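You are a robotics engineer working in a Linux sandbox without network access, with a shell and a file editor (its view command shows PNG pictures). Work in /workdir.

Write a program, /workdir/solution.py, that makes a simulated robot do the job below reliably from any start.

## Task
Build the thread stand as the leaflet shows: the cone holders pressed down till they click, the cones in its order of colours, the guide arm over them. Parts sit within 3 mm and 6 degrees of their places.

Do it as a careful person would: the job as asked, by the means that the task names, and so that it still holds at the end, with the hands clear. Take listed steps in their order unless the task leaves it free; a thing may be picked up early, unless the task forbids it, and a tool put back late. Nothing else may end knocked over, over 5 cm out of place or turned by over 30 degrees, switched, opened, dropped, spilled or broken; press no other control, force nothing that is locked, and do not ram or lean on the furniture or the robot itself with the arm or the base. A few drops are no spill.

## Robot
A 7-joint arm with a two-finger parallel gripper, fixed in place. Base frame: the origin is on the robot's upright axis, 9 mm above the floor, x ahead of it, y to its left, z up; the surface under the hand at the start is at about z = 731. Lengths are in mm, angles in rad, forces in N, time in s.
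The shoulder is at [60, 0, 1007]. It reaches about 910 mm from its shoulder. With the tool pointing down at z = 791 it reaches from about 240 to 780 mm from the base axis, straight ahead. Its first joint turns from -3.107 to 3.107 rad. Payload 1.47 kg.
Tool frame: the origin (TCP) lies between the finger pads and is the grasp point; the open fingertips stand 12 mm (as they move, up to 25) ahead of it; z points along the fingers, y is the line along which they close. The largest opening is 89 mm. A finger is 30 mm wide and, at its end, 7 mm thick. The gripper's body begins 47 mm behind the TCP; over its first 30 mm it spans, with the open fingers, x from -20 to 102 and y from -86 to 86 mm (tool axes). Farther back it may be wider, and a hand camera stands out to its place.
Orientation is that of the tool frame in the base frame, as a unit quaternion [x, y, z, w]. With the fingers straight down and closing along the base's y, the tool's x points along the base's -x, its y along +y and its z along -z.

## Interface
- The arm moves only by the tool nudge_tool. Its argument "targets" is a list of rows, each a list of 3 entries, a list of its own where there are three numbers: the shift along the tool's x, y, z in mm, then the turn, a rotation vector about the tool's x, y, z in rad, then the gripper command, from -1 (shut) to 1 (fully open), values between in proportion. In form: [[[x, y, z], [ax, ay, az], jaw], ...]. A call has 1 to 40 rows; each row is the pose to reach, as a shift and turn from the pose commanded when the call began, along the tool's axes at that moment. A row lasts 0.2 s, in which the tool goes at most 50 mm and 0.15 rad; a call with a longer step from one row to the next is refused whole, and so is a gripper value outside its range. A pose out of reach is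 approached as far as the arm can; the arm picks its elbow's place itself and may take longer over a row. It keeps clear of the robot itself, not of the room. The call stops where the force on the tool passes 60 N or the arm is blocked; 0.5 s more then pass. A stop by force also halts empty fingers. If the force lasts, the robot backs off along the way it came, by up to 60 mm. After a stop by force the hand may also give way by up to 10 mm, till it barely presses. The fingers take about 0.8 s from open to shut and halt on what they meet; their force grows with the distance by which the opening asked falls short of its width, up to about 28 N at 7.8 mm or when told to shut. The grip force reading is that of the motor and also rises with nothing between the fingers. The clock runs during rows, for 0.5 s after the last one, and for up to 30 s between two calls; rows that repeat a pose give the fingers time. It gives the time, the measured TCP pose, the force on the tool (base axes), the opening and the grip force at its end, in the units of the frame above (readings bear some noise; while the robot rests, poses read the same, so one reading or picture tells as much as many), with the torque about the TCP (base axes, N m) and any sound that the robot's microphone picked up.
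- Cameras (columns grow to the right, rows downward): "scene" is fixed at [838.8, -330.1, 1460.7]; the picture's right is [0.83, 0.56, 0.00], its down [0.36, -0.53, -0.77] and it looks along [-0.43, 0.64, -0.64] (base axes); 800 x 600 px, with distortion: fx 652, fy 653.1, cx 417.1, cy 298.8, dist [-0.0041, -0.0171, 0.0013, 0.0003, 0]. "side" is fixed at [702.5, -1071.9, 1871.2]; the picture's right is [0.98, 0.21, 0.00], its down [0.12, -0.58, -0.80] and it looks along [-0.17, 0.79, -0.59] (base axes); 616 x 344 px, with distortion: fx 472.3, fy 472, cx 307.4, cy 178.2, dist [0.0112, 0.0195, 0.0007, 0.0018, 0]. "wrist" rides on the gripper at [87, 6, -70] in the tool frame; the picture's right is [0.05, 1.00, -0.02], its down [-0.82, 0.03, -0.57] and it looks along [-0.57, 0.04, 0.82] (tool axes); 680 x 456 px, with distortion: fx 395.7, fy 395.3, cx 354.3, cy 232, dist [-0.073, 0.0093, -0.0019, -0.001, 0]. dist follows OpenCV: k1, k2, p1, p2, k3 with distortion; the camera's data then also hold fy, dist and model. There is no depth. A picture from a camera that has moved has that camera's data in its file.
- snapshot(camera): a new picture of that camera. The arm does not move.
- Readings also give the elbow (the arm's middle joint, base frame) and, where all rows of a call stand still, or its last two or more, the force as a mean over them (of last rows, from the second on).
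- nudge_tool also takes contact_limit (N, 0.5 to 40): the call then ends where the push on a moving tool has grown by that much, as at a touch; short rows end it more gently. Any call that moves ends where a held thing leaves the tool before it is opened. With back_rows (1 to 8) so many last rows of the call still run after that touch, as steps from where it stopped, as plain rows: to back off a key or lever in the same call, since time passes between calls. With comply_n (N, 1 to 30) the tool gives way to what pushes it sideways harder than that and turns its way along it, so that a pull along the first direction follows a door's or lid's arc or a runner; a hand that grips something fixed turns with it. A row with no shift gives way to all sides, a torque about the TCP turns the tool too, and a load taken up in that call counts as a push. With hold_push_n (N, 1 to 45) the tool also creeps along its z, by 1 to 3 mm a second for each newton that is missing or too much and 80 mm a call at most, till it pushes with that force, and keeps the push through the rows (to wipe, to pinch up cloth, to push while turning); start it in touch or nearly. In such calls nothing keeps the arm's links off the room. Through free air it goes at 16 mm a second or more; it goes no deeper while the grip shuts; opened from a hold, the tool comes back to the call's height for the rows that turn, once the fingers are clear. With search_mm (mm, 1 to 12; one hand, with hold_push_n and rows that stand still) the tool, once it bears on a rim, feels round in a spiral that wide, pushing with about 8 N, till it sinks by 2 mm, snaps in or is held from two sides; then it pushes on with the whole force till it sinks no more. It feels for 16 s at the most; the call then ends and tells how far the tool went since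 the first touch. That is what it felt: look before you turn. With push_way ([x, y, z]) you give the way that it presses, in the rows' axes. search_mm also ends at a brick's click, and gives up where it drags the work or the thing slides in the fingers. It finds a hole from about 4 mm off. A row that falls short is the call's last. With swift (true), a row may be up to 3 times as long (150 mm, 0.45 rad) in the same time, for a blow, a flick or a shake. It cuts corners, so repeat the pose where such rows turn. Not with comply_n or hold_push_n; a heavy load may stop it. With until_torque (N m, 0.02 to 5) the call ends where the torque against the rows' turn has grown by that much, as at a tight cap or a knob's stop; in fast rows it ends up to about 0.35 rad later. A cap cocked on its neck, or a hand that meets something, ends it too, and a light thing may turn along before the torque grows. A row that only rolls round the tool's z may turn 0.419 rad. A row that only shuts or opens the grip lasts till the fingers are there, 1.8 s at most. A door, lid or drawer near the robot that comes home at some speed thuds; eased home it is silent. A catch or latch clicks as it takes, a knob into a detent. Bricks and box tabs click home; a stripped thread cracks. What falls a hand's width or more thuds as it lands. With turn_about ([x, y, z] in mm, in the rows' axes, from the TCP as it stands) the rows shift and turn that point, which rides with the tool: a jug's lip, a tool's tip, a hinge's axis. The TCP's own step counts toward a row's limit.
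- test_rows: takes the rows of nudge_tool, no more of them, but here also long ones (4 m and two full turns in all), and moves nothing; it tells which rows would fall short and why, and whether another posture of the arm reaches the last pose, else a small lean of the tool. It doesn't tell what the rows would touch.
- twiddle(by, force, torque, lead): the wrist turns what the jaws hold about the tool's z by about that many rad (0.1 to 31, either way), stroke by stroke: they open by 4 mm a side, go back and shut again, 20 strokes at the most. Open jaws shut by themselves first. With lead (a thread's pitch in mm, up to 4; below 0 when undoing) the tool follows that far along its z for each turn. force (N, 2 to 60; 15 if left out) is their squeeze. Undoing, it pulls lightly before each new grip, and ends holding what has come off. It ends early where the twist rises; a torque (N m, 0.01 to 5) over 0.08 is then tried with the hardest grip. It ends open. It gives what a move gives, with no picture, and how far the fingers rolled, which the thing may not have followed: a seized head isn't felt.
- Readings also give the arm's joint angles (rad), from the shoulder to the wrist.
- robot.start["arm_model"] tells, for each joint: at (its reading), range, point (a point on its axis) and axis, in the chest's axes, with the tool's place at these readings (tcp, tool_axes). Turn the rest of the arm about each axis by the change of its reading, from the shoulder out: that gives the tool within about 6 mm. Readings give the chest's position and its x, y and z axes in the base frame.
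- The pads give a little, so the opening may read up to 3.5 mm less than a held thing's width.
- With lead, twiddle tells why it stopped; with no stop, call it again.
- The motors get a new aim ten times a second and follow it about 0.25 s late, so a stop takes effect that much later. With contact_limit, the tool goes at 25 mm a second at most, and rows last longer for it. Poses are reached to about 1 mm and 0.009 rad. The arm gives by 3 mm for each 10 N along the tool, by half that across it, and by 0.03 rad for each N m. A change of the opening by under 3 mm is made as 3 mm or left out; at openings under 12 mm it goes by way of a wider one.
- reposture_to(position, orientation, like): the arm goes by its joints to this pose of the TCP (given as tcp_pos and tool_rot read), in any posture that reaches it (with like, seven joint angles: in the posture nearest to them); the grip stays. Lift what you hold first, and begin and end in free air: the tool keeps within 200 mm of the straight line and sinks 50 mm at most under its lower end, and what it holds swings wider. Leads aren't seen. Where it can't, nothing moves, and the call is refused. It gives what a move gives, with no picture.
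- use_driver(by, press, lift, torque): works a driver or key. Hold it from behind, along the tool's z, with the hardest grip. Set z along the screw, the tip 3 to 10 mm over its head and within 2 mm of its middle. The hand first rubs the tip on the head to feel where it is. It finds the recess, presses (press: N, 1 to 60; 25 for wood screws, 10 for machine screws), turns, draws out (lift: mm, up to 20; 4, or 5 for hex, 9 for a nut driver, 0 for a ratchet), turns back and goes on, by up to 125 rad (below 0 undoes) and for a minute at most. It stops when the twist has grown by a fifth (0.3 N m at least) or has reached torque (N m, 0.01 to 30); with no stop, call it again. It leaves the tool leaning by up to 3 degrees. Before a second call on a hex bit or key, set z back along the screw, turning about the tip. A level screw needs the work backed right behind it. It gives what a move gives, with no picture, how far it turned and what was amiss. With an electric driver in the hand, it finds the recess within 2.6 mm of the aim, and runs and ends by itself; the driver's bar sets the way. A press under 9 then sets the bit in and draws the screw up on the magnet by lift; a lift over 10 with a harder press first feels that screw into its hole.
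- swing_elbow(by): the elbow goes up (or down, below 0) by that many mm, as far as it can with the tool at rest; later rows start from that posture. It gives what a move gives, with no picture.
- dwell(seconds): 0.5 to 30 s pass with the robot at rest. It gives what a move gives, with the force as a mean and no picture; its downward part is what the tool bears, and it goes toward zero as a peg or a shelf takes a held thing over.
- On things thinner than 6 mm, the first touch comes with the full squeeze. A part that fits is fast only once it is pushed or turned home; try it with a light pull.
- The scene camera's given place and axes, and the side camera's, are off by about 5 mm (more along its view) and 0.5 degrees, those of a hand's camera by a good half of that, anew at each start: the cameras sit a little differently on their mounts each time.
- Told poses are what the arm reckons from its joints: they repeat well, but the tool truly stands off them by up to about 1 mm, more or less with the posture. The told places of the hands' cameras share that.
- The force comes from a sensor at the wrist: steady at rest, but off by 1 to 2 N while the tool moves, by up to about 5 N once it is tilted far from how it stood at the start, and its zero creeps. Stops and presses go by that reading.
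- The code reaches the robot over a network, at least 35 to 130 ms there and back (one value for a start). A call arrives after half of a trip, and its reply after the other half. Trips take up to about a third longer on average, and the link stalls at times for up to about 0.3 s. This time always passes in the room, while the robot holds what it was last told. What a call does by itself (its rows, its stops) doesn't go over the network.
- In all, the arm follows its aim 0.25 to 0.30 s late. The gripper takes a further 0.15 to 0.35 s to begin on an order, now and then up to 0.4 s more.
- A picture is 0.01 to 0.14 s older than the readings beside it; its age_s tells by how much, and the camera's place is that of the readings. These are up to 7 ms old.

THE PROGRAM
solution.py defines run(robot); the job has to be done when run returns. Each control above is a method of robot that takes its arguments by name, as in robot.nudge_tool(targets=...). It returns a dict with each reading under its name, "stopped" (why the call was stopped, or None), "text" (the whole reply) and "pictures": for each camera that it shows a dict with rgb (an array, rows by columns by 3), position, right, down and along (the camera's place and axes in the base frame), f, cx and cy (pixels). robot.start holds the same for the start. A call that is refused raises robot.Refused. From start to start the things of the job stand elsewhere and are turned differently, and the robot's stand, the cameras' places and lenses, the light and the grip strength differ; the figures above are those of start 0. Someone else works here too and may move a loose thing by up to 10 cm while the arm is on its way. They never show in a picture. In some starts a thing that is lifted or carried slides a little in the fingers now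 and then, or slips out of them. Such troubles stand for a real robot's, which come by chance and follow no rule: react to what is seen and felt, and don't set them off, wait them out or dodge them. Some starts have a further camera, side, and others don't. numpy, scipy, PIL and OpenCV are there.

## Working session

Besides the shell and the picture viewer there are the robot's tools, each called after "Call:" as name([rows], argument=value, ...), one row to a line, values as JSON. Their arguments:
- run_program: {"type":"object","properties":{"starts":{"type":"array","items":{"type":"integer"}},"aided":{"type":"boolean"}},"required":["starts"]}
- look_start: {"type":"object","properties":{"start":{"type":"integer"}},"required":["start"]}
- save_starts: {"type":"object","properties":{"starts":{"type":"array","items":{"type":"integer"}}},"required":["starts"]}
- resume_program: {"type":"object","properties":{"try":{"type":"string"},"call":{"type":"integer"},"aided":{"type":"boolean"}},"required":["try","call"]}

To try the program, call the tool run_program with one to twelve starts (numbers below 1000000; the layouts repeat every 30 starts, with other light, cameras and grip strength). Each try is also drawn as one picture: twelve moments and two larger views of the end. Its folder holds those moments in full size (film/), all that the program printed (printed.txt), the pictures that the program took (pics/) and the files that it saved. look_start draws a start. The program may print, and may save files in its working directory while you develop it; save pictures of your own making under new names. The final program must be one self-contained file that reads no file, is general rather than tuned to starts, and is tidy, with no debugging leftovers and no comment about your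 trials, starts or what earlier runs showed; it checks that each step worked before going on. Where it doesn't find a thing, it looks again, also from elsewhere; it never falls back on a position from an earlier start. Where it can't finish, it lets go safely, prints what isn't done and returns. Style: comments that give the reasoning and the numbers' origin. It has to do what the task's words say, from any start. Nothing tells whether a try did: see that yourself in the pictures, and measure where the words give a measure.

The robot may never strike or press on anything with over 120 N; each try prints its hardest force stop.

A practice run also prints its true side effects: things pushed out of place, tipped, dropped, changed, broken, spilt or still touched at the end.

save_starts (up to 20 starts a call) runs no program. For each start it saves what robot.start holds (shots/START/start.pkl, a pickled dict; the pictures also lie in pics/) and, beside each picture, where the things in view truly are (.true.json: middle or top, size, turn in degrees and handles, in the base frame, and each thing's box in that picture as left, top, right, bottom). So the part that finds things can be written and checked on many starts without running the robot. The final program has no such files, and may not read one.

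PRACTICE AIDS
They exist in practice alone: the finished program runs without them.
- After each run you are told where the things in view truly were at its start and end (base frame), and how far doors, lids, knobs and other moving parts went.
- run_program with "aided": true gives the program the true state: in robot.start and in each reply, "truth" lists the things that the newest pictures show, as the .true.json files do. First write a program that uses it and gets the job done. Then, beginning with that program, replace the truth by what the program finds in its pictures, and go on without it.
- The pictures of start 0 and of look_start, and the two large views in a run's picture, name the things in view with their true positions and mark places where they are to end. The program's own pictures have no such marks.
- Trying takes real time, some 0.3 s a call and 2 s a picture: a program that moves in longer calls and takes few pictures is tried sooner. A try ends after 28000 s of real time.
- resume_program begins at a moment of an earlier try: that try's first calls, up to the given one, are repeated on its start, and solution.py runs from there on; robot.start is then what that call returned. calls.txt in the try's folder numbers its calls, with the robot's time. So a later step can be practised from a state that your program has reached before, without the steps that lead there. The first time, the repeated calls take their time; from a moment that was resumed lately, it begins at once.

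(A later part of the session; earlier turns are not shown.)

```bash
cd /workdir && cat src/25_fit.py src/30_parts.py src/40_arm.py
```

```text
def varied(body, step, axes):
    """The body shifted by step[:3], turned by step[3:6] (both in these axes), grown by step[6]."""
    pose = Pose(body.pose.p + axes @ step[:3], turn(axes @ step[3:6]) @ body.pose.R)
    return Body(body.kind, pose, body.scale + step[6], body.shape)


def refine(body, views, slack, others=(), axes=np.eye(3), reaches=(5, 3, 2, 2),
           mount=None, guides=None):
    """Least-squares fit of the body's edges to the pictures' edges.

    slack is how far each entry of the step in varied() may be off, 0 for what is known. Six
    more entries free the camera's mount, which is then corrected in place. guides, one body for
    each picture, tell where to look for the edges in the first round.
    """
    slack = np.array(slack, float)
    free, step = np.flatnonzero(slack), np.zeros(len(slack))
    if mount is not None:
        step[7:] = mount

    def misses(step, matches):
        trial = varied(body, step, axes)
        for view in views if mount is not None else ():
            view.remount(step[7:])
        return np.concatenate([np.sum((view.project(trial.world(edges[:, :3])) - seen) * across, 1)
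                               for view, (edges, seen, across, _) in zip(views, matches)])

    for reach in reaches:
        matches = [match_edges(guide, view, others, reach) for view, guide
                   in zip(views, guides or [varied(body, step, axes)] * len(views))]
        outlier, guides = 10 if guides else reach / 3, None
        strength = np.concatenate([m[3] for m in matches])
        for _ in range(3):
            miss = misses(step, matches)
            slopes = np.column_stack([misses(step + 1e-3 * slack * (np.arange(len(step)) == i),
                                             matches) - miss for i in free]) / 1e-3
            # Neighbouring points err together, so each counts as good to 2 px only.
            weighted = slopes.T * strength / (1 + (miss / outlier) ** 2) / 4
            step[free] -= slack[free] * np.linalg.solve(
                weighted @ slopes + np.eye(len(free)), weighted @ miss + step[free] / slack[free])
        misses(step, matches)
    if mount is not None:
        mount[:] = step[7:]
    return varied(body, step, axes)


def support(body, views, others=()):
    """The share of the body's visible edges that the pictures show within about a pixel."""
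    votes = [np.zeros(3)]
    for view in views:
        edges, seen, _, weight = match_edges(body, view, others, 2.5)
        miss = norm(view.project(body.world(edges[:, :3])) - seen)
        votes.append(weight * np.exp(-0.5 * miss ** 2))
    return np.concatenate(votes).mean()


def best_of(trials, views, others=()):
    return max(trials, key=lambda body: support(body, views, others))


def in_the_way(body, views, others):
    """Those of the others that may hide the body, or would if it stood 20 mm off."""
    points = body.world(np.vstack(body.shape.skin))[::3]
    return [o for o in others if any(o.hides(points, v.camera.p, 20.0).any() for v in views)]


def scan(body, views, turns, shifts, others=(), pivot=None, blur=1.5, keep=4):
    """Try every turn with every shift; the few bodies whose edges lie best on the pictures'."""
    pivot = body.pose.p if pivot is None else pivot
    turned = [body.moved(Pose(pivot + R @ (body.pose.p - pivot), R @ body.pose.R)) for R in turns]
    score = np.zeros((len(turns), len(shifts)))
    for view in views:
        soft = cv2.GaussianBlur(view.tone, (0, 0), blur)
        slope_y, slope_x = np.gradient(soft, axis=(0, 1))
        for i, trial in enumerate(turned):
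            edges = trial.edges_in(view, others)
            if len(edges):
                along = trial.trace(view, edges)[1]
                pixels = view.project(trial.world(edges[:, :3]) + shifts[:, None])
                edge = blur * norm(sample(slope_x, pixels) * along[:, 1:]
                                   - sample(slope_y, pixels) * along[:, :1])
                score[i] += (edge / (edge + 0.3)).mean(axis=1)
    best = []
    for _ in range(keep):
        i, j = np.unravel_index(score.argmax(), score.shape)
        best.append(turned[i].moved(turned[i].pose.shifted(shifts[j])))
        score[max(i - 1, 0):i + 2, norm(shifts - shifts[j]) < 2.5] = 0
    return best


# ---------------------------------------------------------------- the parts
# Measured from close pictures, in mm, for a base 260 mm long. A set differs from these by one
# common factor, which is measured on its base. A part's origin is under its hole, on its foot.

PLATE_TOP, PIN_TOP, PIN_PITCH = 11.6, 90.5, 86.7
SOCKET_Y, SOCKET_TOP = 59.7, 50.1       # the socket stands behind the middle pin
DISH_FLOOR, REST_FLOOR, REST_TOP = 4.3, 7.6, 34.7
CONES = ("gold", "rust", "navy")
HEIGHT = {"dish": 10.5, "cushion": 9.6, "holder": 40.4, "mast": 241.0, "guide": 29.8,
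          **dict.fromkeys(CONES, 104.0)}
COUNT = {"dish": 3, "cushion": 3, "holder": 3, "gold": 1, "rust": 1, "navy": 1,
         "guide": 1, "rest": 1, "mast": 1}
NAME = {"dish": "dish", "cushion": "cushion", "holder": "cone holder", "mast": "mast",
        "rest": "mast's rest", "guide": "guide arm", **{c: c + " cone" for c in CONES}}
# The height of each part's foot over the bench when it is in its place.
SEAT = {"dish": 13.3, "cushion": 17.6, "holder": 27.3, "mast": 12.0, **dict.fromkeys(CONES, 27.0)}
CAP_DEPTH = 24.0                        # how far the mast goes into the guide arm's cap
PAGE_WIDTH, PAGE_HEIGHT, PAGE_SLOPE = 420.0, 306.0, np.radians(60.0)   # the same for all sets


def make_shapes():
    base = Shape().box(-130, 130, -41.4, 83.7, 0, PLATE_TOP)
    base.box(-13.6, 13.6, SOCKET_Y - 13.6, SOCKET_Y + 13.6, PLATE_TOP, SOCKET_TOP, 8)
    base.frame(-6.8, 6.8, SOCKET_Y - 6.8, SOCKET_Y + 6.8, SOCKET_TOP - 0.3, 8)
    guide = Shape().box(-11.5, 11.5, -11.5, 11.5, 0, HEIGHT["guide"])
    guide.box(-98.2, 98.2, -SOCKET_Y - 9.6, -SOCKET_Y + 9.6, 0, 5.8)
    guide.box(-5.8, 5.8, -SOCKET_Y + 9.6, -11.5, 0, 5.8)
    for x in (-PIN_PITCH, 0, PIN_PITCH):
        base.cone(3.7, PLATE_TOP, 3.7, PIN_TOP - 0.1, x).ring(1.9, PIN_TOP, x)
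        guide.ring(5.9, 7.2, x, -SOCKET_Y)
    cone = Shape().cone(21, 0, 27, 11).cone(27, 11, 19.3, 95.2).cone(13.3, 95.2, 12.6, 104)
    cone.ring(27, 11).ring(19.3, 95.2).ring(12.6, 104).ring(9.8, 104)
    dish = Shape().cone(28.7, 0, 28.7, 10.5).ring(28.7, 0).ring(28.7, 10.5).ring(26, 10.5)
    dish.ring(4.3, 0).ring(4.3, DISH_FLOOR)
    dish.solids = Shape().cone(28.7, 0, 28.7, DISH_FLOOR).solids    # one can look into it
    return {
        "dish": dish, "base": base, "guide": guide, **dict.fromkeys(CONES, cone),
        "cushion": Shape().cone(24.9, 0, 24.9, 9.6).ring(24.9, 0).ring(24.9, 9.6).ring(4.4, 9.6),
        "holder": Shape().cone(19.3, 0, 15, 40.4).ring(19.3, 0).ring(15, 40.4).ring(4.1, 40.4),
        "mast": Shape().box(-6.6, 6.6, -6.6, 6.6, 0, 241, 16).frame(-6.6, 6.6, -6.6, 6.6, 0, 16),
        "rest": Shape().box(-38.5, 38.5, -38.5, 38.5, 0, REST_FLOOR)
                       .box(-13, 13, -13, 13, REST_FLOOR, REST_TOP, 1),
        "leaflet": Shape().box(-PAGE_WIDTH / 2, PAGE_WIDTH / 2, 0, PAGE_HEIGHT, -2, 0),
    }


def squashed(shape, share):
    """The shape as it looks when the fingers have squeezed it to this share of its width."""
    narrow = copy.copy(shape)
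    narrow.edges = shape.edges * [1, share, 1, 1, share, 1]
    narrow.solids = [planes / [1, share, 1, 1] for planes in shape.solids]
    return narrow


SHAPES = make_shapes()
PAINT = {"dish": "black", "rest": "black", "cushion": "teal", "holder": "white", "base": "slate",
         "gold": "gold", "rust": "red", "guide": "red", "navy": "navy"}
SYMMETRY = {"base": np.pi, "guide": 2 * np.pi, "rest": np.pi / 2, "mast": np.pi / 2}


# ---------------------------------------------------------------- finding parts by their colour

def ramp(value, low, high):
    return np.clip((value - low) / (high - low), 0, 1)


def tints(view):
    """Per pixel the logarithms of red/green, of blue/green and of green."""
    logs = np.log(cv2.GaussianBlur(view.rgb.astype(np.float32), (0, 0), 1.2) + 6)
    return np.dstack([logs[..., 0] - logs[..., 1], logs[..., 2] - logs[..., 1], logs[..., 1]])


def bench_tint(views, middle):
    """The commonest tint round the middle of the work, which is that of the bench top."""
    points = middle + lattice(span(300, 6), span(300, 6), [0])
    values = []
    for view in views:
        pixels = view.project(points)
        values.append(sample(tints(view), pixels[view.inside(pixels)])[:, :2])
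    values = np.vstack(values)
    # The top is greener than the floor and the leaflet, so the search begins on the green side.
    tint = np.median(values[values.sum(axis=1) < np.median(values.sum(axis=1))], axis=0)
    for _ in range(5):
        tint = np.median(values[norm(values - tint) < 0.05], axis=0)
    return tint


def paints(view, tint):
    """For each paint a map, 0 to 1, of where it shows.

    All is relative to the bench top, which takes out the light and the camera's cast. The
    limits lie between the paints' measured ranges.
    """
    values = tints(view)
    off = norm(values[..., :2] - tint)
    bench = np.median(values[(off < max(0.04, np.percentile(off, 3)))], axis=0)
    red, blue, light = np.moveaxis(values - bench, 2, 0)
    cool = blue - red
    warm = ramp(-cool, 0.45, 0.85)
    yellow = ramp((1 - np.exp(blue)) / np.maximum(np.exp(red) - np.exp(blue), 0.05), 0.40, 0.50)
    teal = ramp(-red - blue, 0.04, 0.14) * ramp(-red, 0.07, 0.16)
    navy = ramp(cool, 0.33, 0.50) * ramp(-light, 0.45, 0.85) * (1 - teal)
    white = ramp(red - 0.3 * blue, 0.02, 0.05) * ramp(light, -0.9, -0.5) * ramp(cool, -0.5, -0.3)
    maps = {
        "black": ramp(-light, 0.35, 0.75) * ramp(-cool, -0.20, -0.10) * ramp(cool, -0.6, -0.35),
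        "slate": ramp(cool, 0.07, 0.16) * ramp(-light, -0.1, 0.1) * (1 - teal) * (1 - navy / 2),
        "teal": teal, "navy": navy, "gold": warm * yellow, "red": warm * (1 - yellow),
        "white": white, "bench": 1 - ramp(off, 0.035, 0.07),
    }
    return {name: value.astype(np.float32) for name, value in maps.items()}


def slide_onto(body, view, paint, pad):
    """Slide the body over the bench to where its silhouette is fullest of its paint and the
    band round it emptiest. paint is the map padded by pad px. Gives (score, body)."""
    pixels = view.project(body.corners())
    reach = int(np.clip(0.35 * np.ptp(pixels, axis=0).max(), 8, 60))
    band = max(3, reach // 5)
    low = np.floor(pixels.min(axis=0)).astype(int) - band - 1
    high = np.ceil(pixels.max(axis=0)).astype(int) + band + 1
    if np.any(low - reach < -pad) or np.any(high + reach > view.size + pad):
        return 0.0, body
    layers = []
    for corners in body.shape.corners:
        hull = cv2.convexHull((8 * (view.project(body.world(corners)) - low)).astype(np.int32))
        layers.append(cv2.fillConvexPoly(np.zeros((high - low)[::-1], np.uint8), hull, 1, shift=3))
    inner = np.max(layers, axis=0)
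    outer = cv2.dilate(inner, cv2.getStructuringElement(cv2.MORPH_ELLIPSE, (2 * band + 1,) * 2))
    outer -= inner
    if body.kind in CONES:
        inner -= layers[-1]     # the tube's end has another colour than the thread
    template = (inner / max(inner.sum(), 1) - 0.8 * outer / outer.sum()).astype(np.float32)
    (x0, y0), (x1, y1) = low - reach + pad, high + reach + pad
    _, score, _, at = cv2.minMaxLoc(cv2.matchTemplate(paint[y0:y1, x0:x1], template, cv2.TM_CCORR))
    middle = body.middle()
    there = view.hit(view.rays(view.project(middle) + np.array(at) - reach), middle[2])[0]
    return score, body.moved(body.pose.shifted(there - middle))


def spot(view, model, yaws, wanted, others=()):
    """Where the picture may show this model, turned by any of the yaws: [(score, body)].

    wanted(point) limits the search. The model's pose gives its height and how it lies.
    """
    pad, paint = 400, view.paint[PAINT[model.kind]].copy()
    # What is hidden or outside the picture speaks neither for a part nor against it.
    hidden = cv2.dilate(np.max([b.silhouette(view) for b in
                                [fingers(view.tool, view.opening), *others]], axis=0),
                        np.ones((9, 9))) > 0
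    paint[hidden] = 0
    height = model.middle()[2]
    girth = {"guide": 25, "base": 150}.get(model.kind, 40)
    sigma = 0.25 * girth * view.focal[0] / max(view.camera.p[2] - height, 100)
    soft = cv2.GaussianBlur(cv2.resize(paint, None, fx=0.25, fy=0.25, interpolation=cv2.INTER_AREA),
                            (0, 0), sigma / 4)
    peaks = (soft >= cv2.dilate(soft, np.ones((2 * int(sigma / 4) + 3,) * 2))) & (soft > 0.3)
    seeds = np.argwhere(peaks)[np.argsort(-soft[peaks])][:, ::-1] * 4 + 1.5
    paint[hidden] = 0.4
    paint = np.pad(paint, pad, constant_values=0.4)
    found = []
    for seed in view.hit(view.rays(seeds), height) if len(seeds) else ():
        if not wanted(seed) or any(s > 0.6 and b.distance(seed[None])[0] < 15 for s, b in found):
            continue
        trials = []
        for yaw in yaws:
            body = model.moved(Pose(model.pose.p, about_z(yaw) @ model.pose.R))
            trials.append(slide_onto(body.moved(body.pose.shifted(seed - body.middle())),
                                     view, paint, pad))
        # A second slide, now that the silhouette is drawn from the right viewpoint.
        trials = sorted(trials, key=lambda t: -t[0])[:4]
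        found.append(max((slide_onto(b, view, paint, pad) for _, b in trials), key=lambda t: t[0]))
    return sorted([(s, b) for s, b in found if s > 0.35 and wanted(b.middle())],
                  key=lambda t: -t[0])


# ---------------------------------------------------------------- the arm

WIDE_OPEN = 89.0


def hand_axes(heading, lean=0.0):
    """Fingers down, the camera on the side given by heading, the fingers leaning that way."""
    return about_z(heading) @ turn([0, -lean, 0]) @ np.diag([1.0, -1.0, -1.0])


def between(a, b, share):
    return Pose(a.p + share * (b.p - a.p), turn(share * turn_of(b.R @ a.R.T)) @ a.R)


def to_segment(points, a, b):
    share = np.clip((points - a) @ (b - a) / ((b - a) @ (b - a)), 0, 1)
    return norm(points - a - share[:, None] * (b - a))


class Arm:
    """Moves and readings in the base frame, and the arm's reach and bulk."""

    def __init__(self, robot):
        self.robot, self.jaw, self.heard = robot, 1.0, ""
        self.mount = np.zeros(6)
        self.read(robot.start)
        # Rows count from the commanded pose, which is reckoned from so many readings.
        self.aim, self.readings = self.tool, 1
        model = robot.start["arm_model"]
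        points, axes = np.array(model["point"]), np.array(model["axis"])
        self.shoulder = points[1] + robot.start["chest position"]
        self.upper_arm, self.forearm = norm(points[3] - points[1]), norm(points[5] - points[3])
        self.wrist_back = (model["tcp"] - points[5]) @ axes[6]
        self.wrist_aside = norm(np.cross(model["tcp"] - points[5], axes[6]))
        self.crank = np.arccos(unit(points[5] - points[3]) @ axes[4])
        self.lens = self.tool.inverse() @ told_pose(robot.start["pictures"]["wrist"])

    def read(self, reply):
        self.reply = reply
        self.tool = Pose(reply["tcp_pos"], Rotation.from_quat(reply["tool_rot"]).as_matrix())
        self.force, self.opening = np.array(reply["ft_force"], float), reply["opening"]
        self.heard += str(reply.get("heard") or "")
        return reply

    def look(self):
        picture = self.robot.snapshot(camera="wrist")["pictures"]["wrist"]
        return View(picture, told_pose(picture) @ self.lens.inverse(), self.opening, self.mount)

    # The shoulder's upright axis is the middle of these cylinder coordinates.

    def azimuth(self, p):
        return bearing(p - self.shoulder)

    def radius(self, p):
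        return norm((p - self.shoulder)[..., :2])

    def place(self, radius, azimuth, z):
        return self.shoulder * [1, 1, 0] + radius * level(azimuth) + z * UP

    def coordinates(self, tool):
        """Radius, azimuth, height, two of lean, and roll. Roll 0 has the camera on the outside;
        the last joint has its stop where the roll is half a turn."""
        R = hand_axes(self.azimuth(tool.p)).T @ tool.R
        lean = shortest_turn(UP, R[:, 2])
        return np.array([self.radius(tool.p), self.azimuth(tool.p), tool.p[2],
                         *turn_of(lean)[:2], bearing((lean.T @ R)[:, 0])])

    def arc(self, start, goal, step):
        """Poses from start to goal, round the shoulder and never through the last joint's stop."""
        a, b = self.coordinates(start), self.coordinates(goal)
        d = np.abs(b - a)
        length = norm([d[0], max(a[0], b[0]) * d[1], d[2]])
        steps = max(1, int(np.ceil(max(length / step, (d[1] + norm(d[3:])) / 0.13))))
        return [Pose(self.place(*c[:3]), hand_axes(c[1]) @ turn([c[3], c[4], 0]) @ about_z(c[5]))
                for c in np.linspace(a, b, steps + 1)[1:]]

    @staticmethod
    def line(start, goal, step):
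        shift, spin = goal.p - start.p, turn_of(goal.R @ start.R.T)
        steps = max(1, int(np.ceil(max(norm(shift) / step, norm(spin) / 0.14))))
        return [between(start, goal, t) for t in np.linspace(0, 1, steps + 1)[1:]]

    def posture(self, tool):
        """With the elbow up: (spare reach in mm, elbow, wrist, the forearm's direction)."""
        z = tool.R[:, 2]
        outward = unit(np.cross(z, np.cross(level(self.azimuth(tool.p)), -UP)))
        aside = outward
        for _ in range(3):
            wrist = tool.p - self.wrist_back * z - self.wrist_aside * aside
            reach, way = norm(wrist - self.shoulder), unit(wrist - self.shoulder)
            hinge = unit(np.cross(way, UP))
            rise = np.arccos(np.clip((self.upper_arm ** 2 + reach ** 2 - self.forearm ** 2)
                                     / (2 * self.upper_arm * reach), -1, 1))
            elbow = self.shoulder + self.upper_arm * turn(rise * hinge) @ way
            forearm = turn(-self.crank * hinge) @ unit(wrist - elbow)
            # The wrist's offset lies in the plane of forearm and tool.
            bend = forearm - (forearm @ z) * z
            aside = unit(bend * np.sign(bend @ outward) + 0.05 * outward)
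        return self.upper_arm + self.forearm - reach, elbow, wrist, forearm

    def reaches(self, tool):
        # 8 mm keeps the elbow bent; 2.7 rad of roll keeps off the last joint's stop at 3.05.
        return self.posture(tool)[0] > 8 and abs(self.coordinates(tool)[5]) < 2.7

    @functools.lru_cache(maxsize=None)
    def hand_shape(self, opening):
        """Fingers, knuckles and body as the task states them, then the camera and its bracket."""
        shape, (x, y, z), wide = Shape(), self.lens.p, max(opening / 2 + 42, 55)
        shape.solids += finger_shape(opening).solids
        shape.corners += finger_shape(opening).corners
        shape.box(-20, 20, -wide, wide, -90, -47).box(-52, 40, -55, 55, -160, -77)
        shape.box(x - 18, x + 30, y - 24, y + 24, z - 35, z + 12).box(35, x, -12, 12, -140, z - 12)
        return shape

    def hand(self, tool, opening):
        return Body("hand", tool, shape=self.hand_shape(round(opening)))

    def links(self, tool):
        """Wrist and forearm as rods: (one end, the other, radius)."""
        _, elbow, wrist, forearm = self.posture(tool)
        z = tool.R[:, 2]
        crook, knee = tool.p - self.wrist_back * z, wrist - 190 * forearm
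        # The radii as the pictures show them, and 10 mm for the elbow's free choice.
        return ((tool.p - 150 * z, crook, 48), (crook, wrist, 70), (wrist, knee, 58),
                (knee, elbow, 70))

    def room(self, tool, opening, points, floor, held=None):
        """The least distance of the hand, what it holds, wrist and forearm from these points, and
        of all but the fingers from the height floor. More than 60 mm counts as 60."""
        hand = self.hand(tool, opening)
        heights = [hand.world(corners)[:, 2].min() for corners in hand.shape.corners]
        gaps = [[60.0, min(heights[4:]) - floor]]
        gaps.append(hand.distance(points[norm(points - tool([0, 0, -70])) < 210]))
        for a, b, radius in self.links(tool):
            low = min(a[2], b[2]) - radius
            gaps += [[low - floor], to_segment(points[points[:, 2] > low - 60], a, b) - radius]
        if held is not None:
            load = held.moved(tool @ held.pose)
            gaps.append(load.distance(points[norm(points - load.middle()) < 190]))
        return np.concatenate(gaps).min()

    def follow(self, poses, **options):
        """Go through the poses. Gives the reason if the robot stopped on the way."""
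        for first in range(0, len(poses), 40):
            batch = poses[first:first + 40]
            steps = [self.aim.inverse() @ pose for pose in batch]
            rows = [[s.p.tolist(), turn_of(s.R).tolist(), self.jaw] for s in steps]
            stopped = self.read(self.robot.nudge_tool(targets=rows, **options))["stopped"]
            self.aim = self.tool if stopped else batch[-1]
            if stopped or norm(self.aim.p - self.tool.p) > 2:
                self.readings = 0
            if stopped and "left the tool" in stopped:
                raise Lost("it slipped out of the fingers")
            if stopped:
                return stopped
        return None

    def glide(self, stops, step=45.0):
        """Through free air, with a soft start and end, as a sudden halt overshoots."""
        poses = [self.aim]
        for stop in stops:
            if norm(stop.p - poses[-1].p) + 100 * norm(turn_of(stop.R @ poses[-1].R.T)) > 0.1:
                poses += self.line(poses[-1], stop, step)
        if len(poses) < 2:
            return
        start = [between(poses[0], poses[1], 0.35)]
        end = [between(poses[-2], poses[-1], t) for t in (0.6, 0.88, 1, 1)]
        stopped = self.follow(start + poses[1:-1] + end)
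        if stopped:
            raise Trouble(f"the arm was {stopped}")
        # Each move misses by its own half millimetre; their mean tells the commanded pose.
        self.readings += 1
        self.aim = between(self.aim, self.tool, 1 / min(self.readings, 6))

    def shift(self, by, step=30.0):
        self.glide([self.aim.shifted(by)], step)

    def lower(self, goal, limit, pace=5.0):
        """Go down to the goal by pace mm a row. True if a push of limit N ended it."""
        stopped = self.follow(self.line(self.aim, goal, pace), contact_limit=limit)
        if stopped and "row's line" in stopped:
            self.aim = goal.at_height(self.tool.p[2])
        return stopped is not None

    def raise_elbow(self):
        """Rows let the elbow wander sideways; room() reckons with it on top."""
        if norm(self.posture(self.tool)[1] - self.reply["elbow"]) > 40:
            self.read(self.robot.swing_elbow(by=200))

    def set_opening(self, opening):
        """The opening that the next rows ask for."""
        self.jaw = float(np.clip(2 * opening / WIDE_OPEN - 1, -1, 1))

    def grip(self, opening):
        self.set_opening(opening)
        self.read(self.robot.nudge_tool(targets=[[[0, 0, 0], [0, 0, 0], self.jaw]] * 3))

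    def repose(self, goal):
        """Go there by the joints, into the plain posture with the elbow up."""
        roll = self.coordinates(goal)[5]
        self.read(self.robot.reposture_to(
            position=goal.p.tolist(), orientation=Rotation.from_matrix(goal.R).as_quat().tolist(),
            like=[float(self.azimuth(goal.p)), 0.0, 0.0, 1.8, 0.0, 1.2, float(roll)]))
        self.aim, self.readings = self.tool, 1
```

```bash
cd /workdir && cat src/50_bench.py src/60_scene.py
```

```text
# ---------------------------------------------------------------- what stands where on the bench

def yaws_of(kind):
    return np.arange(0, SYMMETRY.get(kind, 0.01), np.pi / 24)


def find_top(views, middle):
    """The outline of the bench top, as far as the pictures show it."""
    x, y = np.meshgrid(span(900, 5), span(900, 5))
    points = middle + np.dstack([x, y, 0 * x])
    votes, looks = np.zeros((2,) + x.shape)
    for view in views:
        pixels = view.project(points)
        free = 1 - cv2.dilate(fingers(view.tool, view.opening).silhouette(view), np.ones((9, 9)))
        looks += sample(free, pixels)
        votes += sample(free * view.paint["bench"], pixels)
    # Opening removes the patches of floor that have a like tint.
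    mask = cv2.morphologyEx((votes > 0.85 * looks).astype(np.uint8), cv2.MORPH_OPEN, np.ones((5, 5)))
    labels = cv2.connectedComponents(mask)[1]
    top = labels == 1 + np.bincount(labels.ravel())[1:].argmax()
    return cv2.convexHull(points[top][:, :2].astype(np.float32))


def within(outline, point):
    """How far the point lies inside the outline."""
    return cv2.pointPolygonTest(outline, (float(point[0]), float(point[1])), True)


def find_base(views, rough_z, wanted):
    """The base, which also gives the bench's height and the set's size; None if not seen."""
    found = [(score, body, view) for view in views for scale in (0.95, 1.02, 1.09, 1.16)
             for score, body in spot(view, Body("base", Pose([0, 0, rough_z]), scale),
                                     yaws_of("base"), wanted)]
    if not found:
        return None
    # The best picture is one that shows all of it, near its middle.
    _, base, view = max(found, key=lambda f: f[0] - norm(f[2].project(f[1].middle())
                                                         - f[2].centre) / 1500)
    # The silhouette fits both ways round; the edges of pins and socket tell which is right.
    trials = [refine(trial, [view], [8, 8, 0, 0, 0, 0.1, 0.05], reaches=(6, 4, 3, 2))
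              for half in (0, np.pi)
              for trial in scan(base, [view], [about_z(half + a) for a in span(0.09, 0.03)],
                                lattice(span(8, 2), span(8, 2), [0]), pivot=base.middle(),
                                blur=2.5, keep=2)]
    base = max(trials, key=lambda b: support(b, [view]))
    # One picture can't tell near and small from far and large; the others can.
    eye = view.camera.p
    trials = [Body("base", Pose(eye + k * (base.pose.p - eye), base.pose.R), k * base.scale)
              for k in 1 + span(0.07, 0.005)]
    base = max(trials, key=lambda b: support(b, views))
    base = refine(base, views, [8, 8, 8, 0, 0, 0.05, 0.03])
    return base if support(base, views) > 0.3 else None


def track(body, view, others=(), shift=4.0, spin=0.0):
    """The body fitted afresh, as it stands on the bench within this shift and turn."""
    grid, others = span(shift, min(1.5, shift / 3)), in_the_way(body, [view], others)
    turns = [about_z(a) for a in span(spin, 0.02)]
    trials = scan(body, [view], turns, lattice(grid, grid, [0]), others, body.middle(), keep=3)
    slack = [4, 4, 0, 0, 0, 0.05 * (body.kind in SYMMETRY or spin > 0), 0]
    return best_of([refine(b, [view], slack, others) for b in trials], [view], others)


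def colour_share(body, view, others=()):
    """How much of the body's visible silhouette has its paint; None if little of it shows."""
    if view.inside(view.project(body.corners())).mean() < 0.4:
        return None
    whole = body.silhouette(view) > 0
    shown = whole & (fingers(view.tool, view.opening).silhouette(view) == 0)
    for other in others:
        if other.hides(body.corners(), view.camera.p, -1.0).any():
            shown &= other.silhouette(view) == 0
    if shown.sum() <= 0.4 * whole.sum():
        return None
    return view.paint[PAINT[body.kind]][shown].mean()


def calibrate(base, views, mount):
    """Fit the base and the camera's mount together to pictures from several sides."""
    # Each picture is first fitted alone, so that its edges are told apart in spite of the mount.
    guides = [refine(track(base, view, shift=12, spin=0.02), [view], [6, 6, 6, .01, .01, .02, 0])
              for view in views]
    # The task gives the mount's error as about 3 mm and 0.3 degrees.
    slack = [10, 10, 10, 0, 0, 0.05, 0.03] + [3] * 3 + [0.005] * 3
    return refine(base, views, slack, reaches=(2, 3, 2, 2), mount=mount, guides=guides)


def gather(views, model, wanted, others=()):
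    """The places where several pictures agree on such a part: [(score, body)], the best first."""
    groups = []
    for score, body in sorted((hit for view in views
                               for hit in spot(view, model, yaws_of(model.kind), wanted, others)),
                              key=lambda hit: -hit[0]):
        group = next((g for g in groups if norm(g[1].middle() - body.middle()) < 20), None)
        if group is None:
            groups.append([[score], body])
        else:
            group[0].append(score)
    return sorted(((scores[0] + 0.1 * sum(s - 0.6 for s in scores[1:3] if s > 0.6), body)
                   for scores, body in groups), key=lambda hit: -hit[0])


def find_leaflet(views, near, yaw, coarse=True):
    """The leaflet, sought round this place and yaw as a page brighter than all beside it."""
    # Closing takes the print off the page.
    lights = [cv2.morphologyEx(np.log(cv2.GaussianBlur(v.rgb[..., 0].astype(np.float32), (0, 0), 1.5)
                                      + 6), cv2.MORPH_CLOSE, np.ones((15, 15))) for v in views]
    half = PAGE_WIDTH / 2
    border = Shape().frame(-half, half, 0, PAGE_HEIGHT, 0, 9).edges
    inward = np.cross(UP, border[:, 3:])
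    for reach, step, spin in [(260, 20, 0.8)] * coarse + [(30, 5, 0.15)]:
        places = near + lattice(span(reach, step), span(reach, step), [0])
        yaws = yaw + span(spin, step / 200)
        score, seen = np.zeros((2, len(yaws), len(places)))
        for i, (view, light) in itertools.product(range(len(yaws)), zip(views, lights)):
            R = about_z(yaws[i]) @ turn([PAGE_SLOPE, 0, 0])
            on, off = (view.project((border[:, :3] + side * step * inward) @ R.T + places[:, None])
                       for side in (0.8, -0.8))
            valid = view.inside(on) & view.inside(off)
            score[i] += (valid * np.tanh((sample(light, on) - sample(light, off)) / 0.2)).sum(1)
            seen[i] += valid.sum(1)
        score /= seen + 20
        i, j = np.unravel_index(score.argmax(), score.shape)
        yaw, near = yaws[i], places[j]
    if score.max() < 0.3:
        return None
    return Body("leaflet", Pose(near, about_z(yaw) @ turn([PAGE_SLOPE, 0, 0])))


def read_leaflet(view, leaflet):
    """The cones' colours in step 5, from left to right with the socket behind; None if unclear."""
    # Step 5 is the first panel of the page's second row; it is sampled at 1 mm.
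    x, y = np.meshgrid(np.arange(-205.0, -95), np.arange(90.0, 185))
    pixels = view.project(leaflet.world(np.dstack([x, y, 0 * x])))
    inks = {"gold": view.paint["gold"], "rust": view.paint["red"],
            "navy": view.paint["navy"] + view.paint["black"]}
    places = {}
    for colour, ink in inks.items():
        # Opening removes digits, arrows and outlines; the parts list's cones are smaller.
        mask = cv2.morphologyEx((sample(ink, pixels) > 0.4).astype(np.uint8), cv2.MORPH_OPEN,
                                np.ones((4, 4)))
        count, _, stats, middles = cv2.connectedComponentsWithStats(mask)
        if count < 2 or stats[1:, cv2.CC_STAT_AREA].max() < 60:
            return None
        places[colour] = middles[1 + stats[1:, cv2.CC_STAT_AREA].argmax()]
    order = sorted(places, key=lambda colour: places[colour][0])
    gaps = np.diff([places[colour] for colour in order], axis=0)
    # The drawn cones stand side by side, 23 mm apart.
    return order if np.all(np.abs(gaps - [23, 0]) < [8, 14]) else None


def find_mast(view, mast, others, spin):
    """The mast in a hole, which lets it stand a little askew, and turned by up to spin."""
    turns = [turn([a, b, 0]) @ about_z(c)
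             for a, b, c in lattice(span(0.024, 0.008), span(0.024, 0.008), span(spin, 0.075))]
    others = in_the_way(mast, [view], others)
    trials = scan(mast, [view], turns, lattice(span(2, 1), span(2, 1), [0]), others, keep=8)
    return best_of([refine(b, [view], [1, 1, 1, 0.02, 0.02, 0.1, 0], others) for b in trials],
                   [view], others)


def ways_of_lying(kind):
    """How a part that fell may come to rest: upright, on its side, or upside down."""
    if kind == "guide":
        # Upside down it rests on its cap and on its bar, which makes 22 degrees.
        return [np.eye(3), turn([np.pi - 0.39, 0, 0])]
    # The taper tips a lying cone or holder by 6 degrees.
    tilts = {"cushion": [0], "dish": [0], "rest": [0]}.get(kind, [0, np.pi / 2 + 0.1, np.pi])
    return [turn([0, tilt, 0]) for tilt in tilts]


def laid(body, z):
    """The body moved up or down till its lowest point is at this height."""
    return body.moved(body.pose.shifted((z - body.corners()[:, 2].min()) * UP))


def fit_level(body, views, others):
    """The body fitted to the edges as it lies, by shifting and turning it on the bench."""
    spin = 0.15 * (body.kind in SYMMETRY or np.sin(body.pose.tilt) > 0.1)
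    trials = scan(body, views, [about_z(a) for a in span(spin, 0.05)],
                  lattice(span(10, 2), span(10, 2), [0]), others, body.middle(), keep=3)
    return best_of([refine(b, views, [4, 4, 0, 0, 0, spin, 0], others) for b in trials],
                   views, others)


def fit_propped(body, views, others):
    """The body fitted where it rests on other things: tilted, and nearer to the first camera."""
    sight = unit(views[0].camera.p - body.middle())
    shifts = lattice(span(9, 3), span(9, 3), np.arange(0, 45, 4)) @ [[1, 0, 0], [0, 1, 0], sight]
    axes = body.pose.R if body.kind not in SYMMETRY else np.eye(3)
    turns = [turn(axes @ [a, b, 0]) for a, b in lattice(span(0.72, 0.18), span(0.72, 0.18))]
    trials = scan(body, views, turns, shifts, others, body.middle(), blur=2.0, keep=6)
    return best_of([refine(b, views, [4, 4, 4, 0.15, 0.15, 0.15, 0], others) for b in trials],
                   views, others)


def find_anew(views, model, wanted, others):
    """A part that was moved or fell, however it lies; None if the pictures don't show it."""
    hits = []
    for R, view in itertools.product(ways_of_lying(model.kind), views):
        lying = laid(model.moved(Pose(R=R)), model.pose.p[2])
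        yaws = yaws_of("guide" if np.sin(lying.pose.tilt) > 0.1 else model.kind)
        hits += [(score, body, view) for score, body in spot(view, lying, yaws, wanted, others)[:2]]
    hits.sort(key=lambda hit: -hit[0])
    best, merit = None, 0.4
    # Lying level is the likelier, so a propped fit has to be clearly the better one.
    for fit, count, handicap in ((fit_level, 8, 0.0), (fit_propped, 3, 0.06)):
        for _, body, view in hits[:count] if merit < 0.72 else ():
            near = in_the_way(body, views, others)
            body = fit(body, [view] + [v for v in views if v is not view], near)
            LOG("   anew", fit.__name__, _, body.middle(), body.pose.tilt, support(body, views, near))
            if support(body, views, near) - handicap > merit:
                best, merit = body, support(body, views, near) - handicap
    return best


class Scene:
    """What is known of the bench: the stand, the loose parts, and the part in the hand."""

    def __init__(self, top, base):
        self.top, self.base, self.leaflet = top, base, None
        self.loose = []
        self.built = []      # posed in the stand's frame
        self.held = None     # posed in the tool's frame

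    @property
    def floor(self):
        return self.base.pose.p[2]

    def model(self, kind):
        return Body(kind, Pose([0, 0, self.floor]), self.base.scale)

    def bodies(self, *but):
        built = [b.moved(self.base.pose @ b.pose) for b in self.built if b not in but]
        return [b for b in (self.base, self.leaflet, *self.loose, *built) if b and b not in but]

    def obstacles(self, *but):
        return np.vstack([b.world(np.vstack(b.shape.skin)) for b in self.bodies(*but)])

    def on_bench(self, point):
        return within(self.top, point) > -10

    def of_kind(self, kind):
        return [b for b in self.loose if b.kind == kind]

    def lacking(self, kind):
        return COUNT[kind] - sum(b.kind == kind for b in (*self.loose, *self.built, self.held) if b)

    def replace(self, old, new):
        self.loose[self.loose.index(old)] = new
        return new

    def stands(self, part):
        """Whether the part stands upright, on the bench or, the mast, in its rest."""
        return part.pose.tilt < 0.06 and part.pose.p[2] < self.floor + 2 + 10 * (part.kind == "mast")

    def mast_in_rest(self):
        rest = self.of_kind("rest")[0]
        return Body("mast", Pose(rest.world([0, 0, REST_FLOOR]), rest.pose.R), rest.scale)

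    def take_stock(self, views):
        """Find the upright parts that lack. Of two kinds with one paint the larger comes first."""
        for kind in filter(self.lacking, ("gold", "rust", "guide", "rest", "navy", "cushion",
                                          "dish", "holder")):
            hits = gather(views, self.model(kind), self.on_bench, self.bodies())
            LOG("STOCK", kind, [(round(s, 2), b.pose.p[:2].round().tolist()) for s, b in hits[:self.lacking(kind) + 2]])
            self.loose += [body for score, body in hits[:self.lacking(kind)] if score > 0.45]
            if kind == "rest" and self.of_kind("rest") and self.lacking("mast"):
                self.loose.append(self.mast_in_rest())

    def measure_stock(self, views):
        """Fit the parts, which were found by their colour, to the pictures' edges."""
        for part in [b for b in self.loose if b.kind in PAINT]:
            showing = [v for v in views if v.inside(v.project(part.middle()))]
            others = in_the_way(part, showing, self.bodies(part))
            seen = self.replace(part, fit_level(part, showing, others))
            LOG("MEASURE", part.kind, seen.middle(), seen.middle() - part.middle(), support(seen, showing, others))

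    def forget_gone(self, views):
        """Forget the parts whose place these pictures show to be empty, and give them."""
        gone = []
        for part in self.loose:
            shares = [colour_share(part, view, self.bodies(part))
                      for view in views if part.kind in PAINT]
            if any(s is not None and s < 0.6 for s in shares): LOG("   share", part.kind, shares)
            if max((s for s in shares if s is not None), default=1) < 0.25:
                gone.append(part)
        if any(b.kind == "rest" for b in gone):
            gone += filter(self.stands, self.of_kind("mast"))
        self.loose = [b for b in self.loose if b not in gone]
        return gone

    def sight(self, part, view, shift):
        """Measure the part afresh near its known place; forget it if it is no longer there."""
        others = in_the_way(part, [view], self.bodies(part))
        if part.kind == "mast" and self.stands(part) and shift > 4:
            self.sight(self.of_kind("rest")[0], view, shift)
            seen = find_mast(view, self.mast_in_rest(), self.bodies(part), 0.3)
        elif part.kind == "mast":
            seen = refine(part, [view], [1, 1, 0.5, 0.01, 0.01, 0.05, 0], others)
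        elif self.stands(part):
            seen = track(part, view, others, shift, 0.12 * (part.kind in SYMMETRY))
        else:
            seen = refine(track(part, view, others, shift, 0.12), [view],
                          [2, 2, 1, 0.03, 0.03, 0.05, 0], others)
        share = colour_share(seen, view, others) if part.kind in PAINT else None
        LOG("SIGHT", part.kind, seen.pose.p, seen.pose.p - part.pose.p, "yaw", np.degrees(seen.pose.yaw), "tilt", seen.pose.tilt, "sup", support(seen, [view], others), "col", share); REC(view, seen)
        if support(seen, [view], others) < 0.35 or share is not None and share < 0.25:
            self.loose.remove(part)
            raise Trouble(f"the picture no longer shows the {NAME[part.kind]} where it was")
        return self.replace(part, seen)

    def sight_held(self, view):
        """Measure how the part sits in the fingers, where it may have slid and swung."""
        body, axes = self.held.moved(view.tool @ self.held.pose), view.tool.R
        if body.kind == "cushion":
            body.shape = squashed(SHAPES["cushion"], view.opening / grip_width(body))
        shifts = lattice(span(12, 1.5), [0], span(15, 1.5)) @ axes.T
        turns = [turn(a * axes[:, 1]) for a in span(0.36, 0.02 if body.kind == "mast" else 0.06)]
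        trials = [body] + scan(body, [view], turns, shifts, pivot=grip_point(body), blur=2.0)
        slack = [3, 1, 3, 0.02, 0.1, 0.02 * (body.kind in SYMMETRY), 0]
        seen = best_of([refine(b, [view], slack, axes=axes, reaches=(8, 5, 3, 2)) for b in trials],
                       [view])
        pose = view.tool.inverse() @ seen.pose; LOG("HELD", pose.p, pose.p - self.held.pose.p, np.degrees(turn_of(pose.R @ self.held.pose.R.T)), support(seen, [view])); REC(view, seen)
        if support(seen, [view]) < 0.3:
            raise Trouble("the picture doesn't show it sitting in the fingers as it was taken")
        self.held = seen.moved(view.tool.inverse() @ seen.pose)
        return seen

    def sight_stand(self, view, *in_front):
        """Measure the base afresh, and the lean of the mast if it is in its socket."""
        others = [*in_front, *self.bodies(self.base)]
        base = track(self.base, view, others, 3)
        LOG("BASE", base.pose.p - self.base.pose.p, np.degrees(base.pose.yaw - self.base.pose.yaw), support(base, [view], others)); REC(view, base)
        if support(base, [view], others) < 0.4:
            raise Trouble("the picture no longer shows the base where it was")
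        self.base = base
        if self.built and self.built[-1].kind == "mast":
            mast = self.built.pop()
            seen = find_mast(view, mast.moved(self.seat("mast", 0)), [*in_front, *self.bodies()], 0)
            LOG("MAST top", base.own(seen.world([0, 0, 241])), support(seen, [view], in_front)); REC(view, seen)
            self.built.append(seen.moved(base.pose.inverse() @ seen.pose))

    def seat(self, kind, slot):
        """The pose that the part is to end in; slot counts the pins from -1 to 1."""
        if kind == "guide":
            mast = next(b for b in self.built if b.kind == "mast")
            place = mast.world([0, 0, HEIGHT["mast"] - CAP_DEPTH])
        else:
            place = self.base.scale * np.array([slot * PIN_PITCH, SOCKET_Y * (kind == "mast"),
                                                SEAT[kind]])
        return self.base.pose @ Pose(place)

    def stroke(self, kind):
        """How far the part slides from where it first meets its pin or hole to its seat."""
        mouth = SOCKET_TOP if kind == "mast" else PIN_TOP
        return self.base.scale * (CAP_DEPTH if kind == "guide" else mouth - SEAT[kind])

    def height_over_seat(self, kind, slot, view):
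        """How far above its seat the picture shows the part; None if it isn't on its way there."""
        part = Body(kind, self.seat(kind, slot), self.base.scale)
        # What it encloses or rests on does not hide it, but a dish's rim hides a cushion's foot.
        others = in_the_way(part, [view], self.bodies())
        heights = np.arange(-4, self.stroke(kind), 1.0)
        shifts, slack = np.outer(heights, UP), [0.4, 0.4, 3, 0.015, 0.015, 0, 0]
        if kind in SYMMETRY:
            # The play in socket and cap lets the mast lean by a degree and the arm droop by three.
            shifts, slack = lattice(span(6, 1.5), span(6, 1.5), heights), [2, 2, 3, .04, .04, .04, 0]
        trials = scan(part, [view], [np.eye(3)], shifts, others)
        seen = best_of([refine(b, [view], slack, others) for b in trials + [part]], [view], others)
        share = colour_share(seen, view) if kind in PAINT else None
        LOG("PLACED", kind, seen.pose.p - part.pose.p, np.degrees(seen.pose.tilt), support(seen, [view], others), share); REC(view, seen)
        if support(seen, [view], others) < 0.35 or share is not None and share < 0.3:
            return None
        return seen.pose.p[2] - part.pose.p[2]
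```

```bash
cd /workdir && cat src/70_plan.py dev.py mk.sh ed.py rep.py off.py
```

```text
# ---------------------------------------------------------------- planning

# For each part: the height at which it is held, its width there, and how far below that point
# the fingers reach. Tall parts are held above their centre of mass, so that they hang straight.
GRIP = {"dish": (5.2, 57.4, 4.0), "cushion": (4.8, 49.8, 3.3), "holder": (25.0, 34.6, 9.0),
        "guide": (19.0, 23.0, 11.0), "mast": (220.0, 13.2, 16.0),
        **dict.fromkeys(CONES, (72.0, 44.7, 12.0))}
# Leaning outwards gives the reach for far parts; past -0.55 the camera would touch the bench.
LEANS = (0.0, 0.15, -0.15, 0.3, -0.3, 0.45, -0.45, -0.55, 0.6, 0.75, 0.9, 1.0, 1.1)
OVER_ALL = 135.0    # 20 mm above the tallest cones, wherever someone may have put them


def grip_point(part):
    return part.world([0, 0, GRIP[part.kind][0]])


def grip_width(part):
    return GRIP[part.kind][1] * part.scale


def spins_of(kind):
    """The turns about its own axis that leave a part as it was."""
    return [about_z(a) for a in np.arange(0, 6.28, SYMMETRY.get(kind, np.pi / 12))]


class Planner:
    """Chooses grasps, ways of setting down and routes that the arm can reach and has room for."""

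    def __init__(self, arm, scene):
        self.arm, self.scene = arm, scene

    def lowest(self, tool):
        """The height of the lowest point of the hand and of what it holds."""
        bodies, held = [self.arm.hand(tool, 30)], self.scene.held
        if held:
            bodies.append(held.moved(tool @ held.pose))
        return min(b.corners()[:, 2].min() for b in bodies)

    def raised(self, tool, height):
        """The pose lifted till its lowest point is this high over the bench, within reach."""
        tool = tool.shifted(max(0, self.scene.floor + height - self.lowest(tool)) * UP)
        while self.arm.posture(tool)[0] < 5 and self.arm.radius(tool.p) > 300:
            tool = tool.shifted(-5 * level(self.arm.azimuth(tool.p)))
        return tool

    def route(self, goal, least_height, step):
        """Up, round and down, at the lowest height at which the way is clear by 30 mm."""
        arm, scene, points = self.arm, self.scene, self.scene.obstacles()

        def room(tool):
            return arm.room(tool, arm.opening if scene.held else WIDE_OPEN, points, scene.floor,
                            scene.held)

        routes = []
        for height in np.arange(least_height, 380, 25):
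            a, b = self.raised(arm.aim, height), self.raised(goal, height)
            across = [a] + [self.raised(tool, height) for tool in arm.arc(a, b, 0.9 * step)]
            routes.append((min(map(room, across)), across + [goal]))
            if routes[-1][0] > min(30, max(room(goal) - 2, 15)):
                break
        LOG("ROUTE", height, max(r[0] for r in routes))
        return max(routes, key=lambda route: route[0])[1]

    def headings(self, part):
        """The sides from which level fingers close on the part squarely."""
        if np.sin(part.pose.tilt) > 0.1:
            return bearing(part.pose.R[:, 2]) + np.array([0, np.pi])
        if part.kind in SYMMETRY:
            return part.pose.yaw + np.arange(4) * np.pi / 2
        return self.arm.azimuth(part.pose.p) + np.arange(24) * np.pi / 12

    def grasp_pose(self, part, heading, lean):
        """The tool's pose with the grip point well inside the pads' lowest corner."""
        point, R, side = grip_point(part), hand_axes(heading, lean), 1 if lean >= 0 else -1
        depth = min(GRIP[part.kind][2] * part.scale, point[2] - self.scene.floor - 1.2)
        inset = min(15.0, 0.3 * depth / max(np.tan(abs(lean)), 1e-3))
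        corner = point - depth * UP - side * inset * level(heading)
        return Pose(corner - R @ [-15.0 * side, 0, tip_ahead(grip_width(part))], R)

    @staticmethod
    def in_hand(part, tool):
        """The part in the tool's frame, once the fingers have centred and squared it."""
        pose = tool.inverse() @ part.pose
        if part.kind != "guide":
            axis = unit(pose.R[:, 2] * [1, 0, 1])
            pose.R = np.column_stack([np.cross([0, -1, 0], axis), [0, -1, 0], axis])
        pose.p[1] = 0
        return part.moved(pose)

    def grasp(self, part, goals):
        """(cost, tool) of the best grasp from which the part can be put at one of the goals."""
        arm, points = self.arm, self.scene.obstacles(part)
        opening, options = min(grip_width(part) + 18, WIDE_OPEN), []
        for lean, heading in itertools.product(LEANS, self.headings(part)):
            tool = self.grasp_pose(part, heading, lean)
            options.append((6 * abs(lean) + 0.5 * abs(arm.coordinates(tool)[5]), tool))
        best = None
        for cost, tool in sorted(options, key=lambda option: option[0]):
            if best and cost > best[0]:
                break
            if arm.reaches(tool) and arm.reaches(tool.shifted(50 * UP)):
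                # What the part lies on is below the fingertips, and no obstacle.
                above = points[points[:, 2] > self.lowest(tool) - 0.5]
                room = arm.room(tool, opening, above, self.scene.floor)
                cost += 0.3 * max(0, 15 - room)
                if room > 2 and not (best and cost > best[0]) and self.setting(
                        self.in_hand(part, tool), goals, points):
                    best = cost, tool
        return best

    def setting(self, held, goals, points):
        """(tool, drop) for the first goal that the held part can be put at. Flat parts may be let
        go some way up their pin, which is longer than the fingers."""
        arm, opening = self.arm, grip_width(held) + 12
        for goal in goals:
            tool = goal @ held.pose.inverse()
            if tool.R[2, 2] < 0.05 and arm.reaches(tool) and arm.reaches(tool.shifted(100 * UP)):
                on_pin = HEIGHT[held.kind] < 20 and goal.tilt < 0.01 and (
                    goal.p[2] > self.scene.floor + 5)
                for drop in range(0, 40 if on_pin else 1, 3):
                    if arm.room(tool.shifted(drop * UP), opening, points, self.scene.floor) > 4:
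                        return tool, drop
        return None

    def seat_goals(self, kind, slot):
        """The part's seat in all its turns; first those with the camera behind the stand."""
        seat = self.scene.seat(kind, slot)
        return [seat @ Pose(R=R) for R in sorted(spins_of(kind), key=lambda R: -R[0, 0])]

    def free_spots(self, part, count=3):
        """Roomy places on the bench, in easy reach and near the part."""
        arm, scene = self.arm, self.scene
        spots = np.array([arm.place(r, arm.azimuth(scene.base.pose.p) + a, scene.floor)
                          for r, a in lattice(np.arange(380, 660, 30), span(1.3, 0.05))])
        free = cKDTree(scene.obstacles(part)[:, :2]).query(spots[:, :2])[0]
        free = np.minimum(free, [within(scene.top, spot) - 20 for spot in spots])
        need = norm((part.corners() - part.middle())[:, :2]).max() + 15
        merit = np.minimum(free, need + 70) - 0.1 * norm(spots - part.middle()) - 1e3 * (free < need)
        chosen = []
        for _ in range(count):
            chosen.append(spots[merit.argmax()])
            merit[norm(spots - chosen[-1]) < 100] -= 500
        return chosen

    def bench_goals(self, part, turns):
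        """The part at the free spots, in each of these turns from the robot's point of view."""
        goals = []
        for spot, R in itertools.product(self.free_spots(part), turns):
            body = part.moved(Pose(R=about_z(self.arm.azimuth(spot)) @ R))
            goals.append(laid(body.moved(body.pose.shifted(spot - body.middle())), spot[2]).pose)
        return goals

    def stopovers(self, part):
        """Lists of goals on the bench for a part that can't go straight to its seat, the most
        useful first."""
        spins = sorted(spins_of("dish"), key=lambda R: -R[0, 0])
        if part.kind == "guide":
            yield self.bench_goals(part, [R @ about_z(-np.pi / 2) for R in spins])
        elif part.kind != "mast":
            yield self.bench_goals(part, spins)
        if part.kind == "dish":
            # Set on its edge 18 degrees past upright, it falls right side up.
            yield self.bench_goals(part, [R @ turn([0, a, 0]) for R in spins for a in (1.25, -1.25)])
        elif HEIGHT[part.kind] > 35:
            # Lying with its top to the robot, it can be taken with a strong lean.
            yield self.bench_goals(part, [about_z(a) @ turn([0, -np.pi / 2, 0]) @ about_z(b)
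                                          for a in (0, 0.5, -0.5, 1, -1) for b in (0, np.pi)])



# ======== DEV ========
import pickle as _pk, time as _tm, traceback as _tb, builtins as _bi
np.set_printoptions(precision=2, suppress=True, linewidth=200, legacy='1.25')
_log = open('log.txt', 'w'); _views = []
def LOG(*a): _bi.print(*[round(float(x), 3) if isinstance(x, (float, np.floating)) else x for x in a], file=_log, flush=True)
def print(*a): LOG('PRINT', *a); _bi.print(*a)
_look, _read, _run = Arm.look, Arm.read, run
def _who(n=3): return '<'.join(f.name for f in _tb.extract_stack()[::-1] if f.name not in ('follow','look','run','move') and f.name[0] not in '_<')[:30]
def _l(self):
    v = _look(self)
    _views.append(dict(rgb=cv2.imencode('.png', v.rgb)[1], position=v.told.p, right=v.told.R[:, 0], down=v.told.R[:, 1], along=v.told.R[:, 2], f=v.focal[0], fy=v.focal[1], cx=v.centre[0], cy=v.centre[1], dist=v.dist, p=v.tool.p, R=v.tool.R, opening=v.opening, mount=self.mount.copy(), tag=_who(), bodies=[]))
    v.rec = _views[-1]; v.n = len(_views) - 1
    LOG('  VIEW', v.n, _who())
    return v
_skip = ('text','time_s','tcp_pos','tool_rot','ft_force','moment','opening','grasp_force','joint angles','elbow',"joints allow a turn about the tool's z of",'chest position','chest axes','truth','pictures','arm_model')
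def _r(self, reply):
    _read(self, reply)
    LOG('   ', reply['time_s'], _who(), self.tool.p, 'F', self.force, 'op', reply['opening'], reply['grasp_force'], 'q3', round(reply['joint angles'][2], 1), {k: v for k, v in reply.items() if k not in _skip and v is not None and k != 'mean force' and k[:7] != 'stopped'} or '', (reply['stopped'] or '')[:52])
    return reply
_follow = Arm.follow
def _f(self, poses, **k):
    r = _follow(self, poses, **k)
    if not r and norm(self.tool.p - poses[-1].p) > 1.2: LOG('      miss', self.tool.p - poses[-1].p)
    return r
Arm.look, Arm.read, Arm.follow = _l, _r, _f
def REC(view, body):
    if body is not None and hasattr(view, 'rec'): view.rec['bodies'].append((body.kind, body.pose.p, body.pose.R, body.scale))
def run(robot):
    t0 = _tm.time()
    try: _run(robot)
    finally:
        _pk.dump(_views, open('views.pkl', 'wb')); LOG('real', _tm.time() - t0, 'cpu', _tm.process_time())
cd /workdir; cat src/*.py dev.py > solution.py; python3 -m py_compile solution.py
def sub(f,*pairs):
    f='/workdir/'+f if '/' in f or f=='dev.py' else __import__('glob').glob(f'/workdir/src/{f}*')[0]
    s=open(f).read()
    for a,b in zip(pairs[::2],pairs[1::2]):
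        if isinstance(a,tuple):
            i=s.index(a[0]);j=s.index(a[1],i+1) if a[1] else len(s);s=s[:i]+b+s[j:]
        else:
            assert s.count(a)==1,(s.count(a),a)
            s=s.replace(a,b)
    open(f,'w').write(s)
import sys,glob,re
for d in sorted(glob.glob(f'/workdir/runs/{sys.argv[1]}_*'),key=lambda d:int(d.split('start')[1])):
    print('##',d.split('/')[-1]);step=''
    for n,l in enumerate(open(d+'/log.txt'),1):
        if l[:5]=='=====':step=l[6:].strip()
        if re.search(sys.argv[2],step+'|'+l):print(n,step,'|',re.sub(' +',' ',l.strip())[:int(sys.argv[3]) if len(sys.argv)>3 else 150])
import glob,sys,time,pickle
for f in sorted(glob.glob('/workdir/src/*.py')): exec(compile(open(f).read(),f,'exec'))
from tr import *
from mont import mont
np.set_printoptions(precision=2,suppress=True,linewidth=200)
def load(run,idx=None,mount=None):
    P=pickle.load(open(f'/workdir/runs/{run}/views.pkl','rb'));V=[]
    for i in (range(len(P)) if idx is None else idx):
        if i>=len(P):break
        p=dict(P[i]);p['rgb']=cv2.imdecode(p['rgb'],1)
        v=View(p,Pose(p['p'],p['R']),p['opening'],P[-1]['mount'] if mount is None else mount);v.tag=p['tag'];v.n=i%len(P)
        v.bodies=[Body(k,Pose(a,R),s) for k,a,R,s in p['bodies']];V.append(v)
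    return V
def draw(v,bodies=None,k=1,gam=0.8):
    im=cv2.resize((255*(v.rgb[...,::-1]/255.)**gam).astype(np.uint8),None,fx=k,fy=k,interpolation=cv2.INTER_CUBIC)
    for b in (v.bodies if bodies is None else bodies):
        for q in (b.trace(v,b.edges_in(v))[0]+.5)*k-.5: cv2.circle(im,tuple(int(x) for x in np.round(q*8)),7,(255,0,255),-1,16,3)
    cv2.putText(im,f'{v.n} {v.tag[:30]}',(5,20),0,0.6,(0,255,255),2)
    return im
class FakeRobot:
    def __init__(s,st): s.start=start(st)
def painted(V,st):
    c=start(st)['pictures']['scene'];m=c['position']+c['along']*(740-c['position'][2])/c['along'][2]
    t=bench_tint(V[:5],m)
    for v in V:v.paint=paints(v,t)
    return V
if __name__=='__main__':
    V=load(sys.argv[1],eval(sys.argv[2]));mont([draw(v) for v in V],int(sys.argv[3]),'/workdir/v/a.png',int(sys.argv[4]))
```

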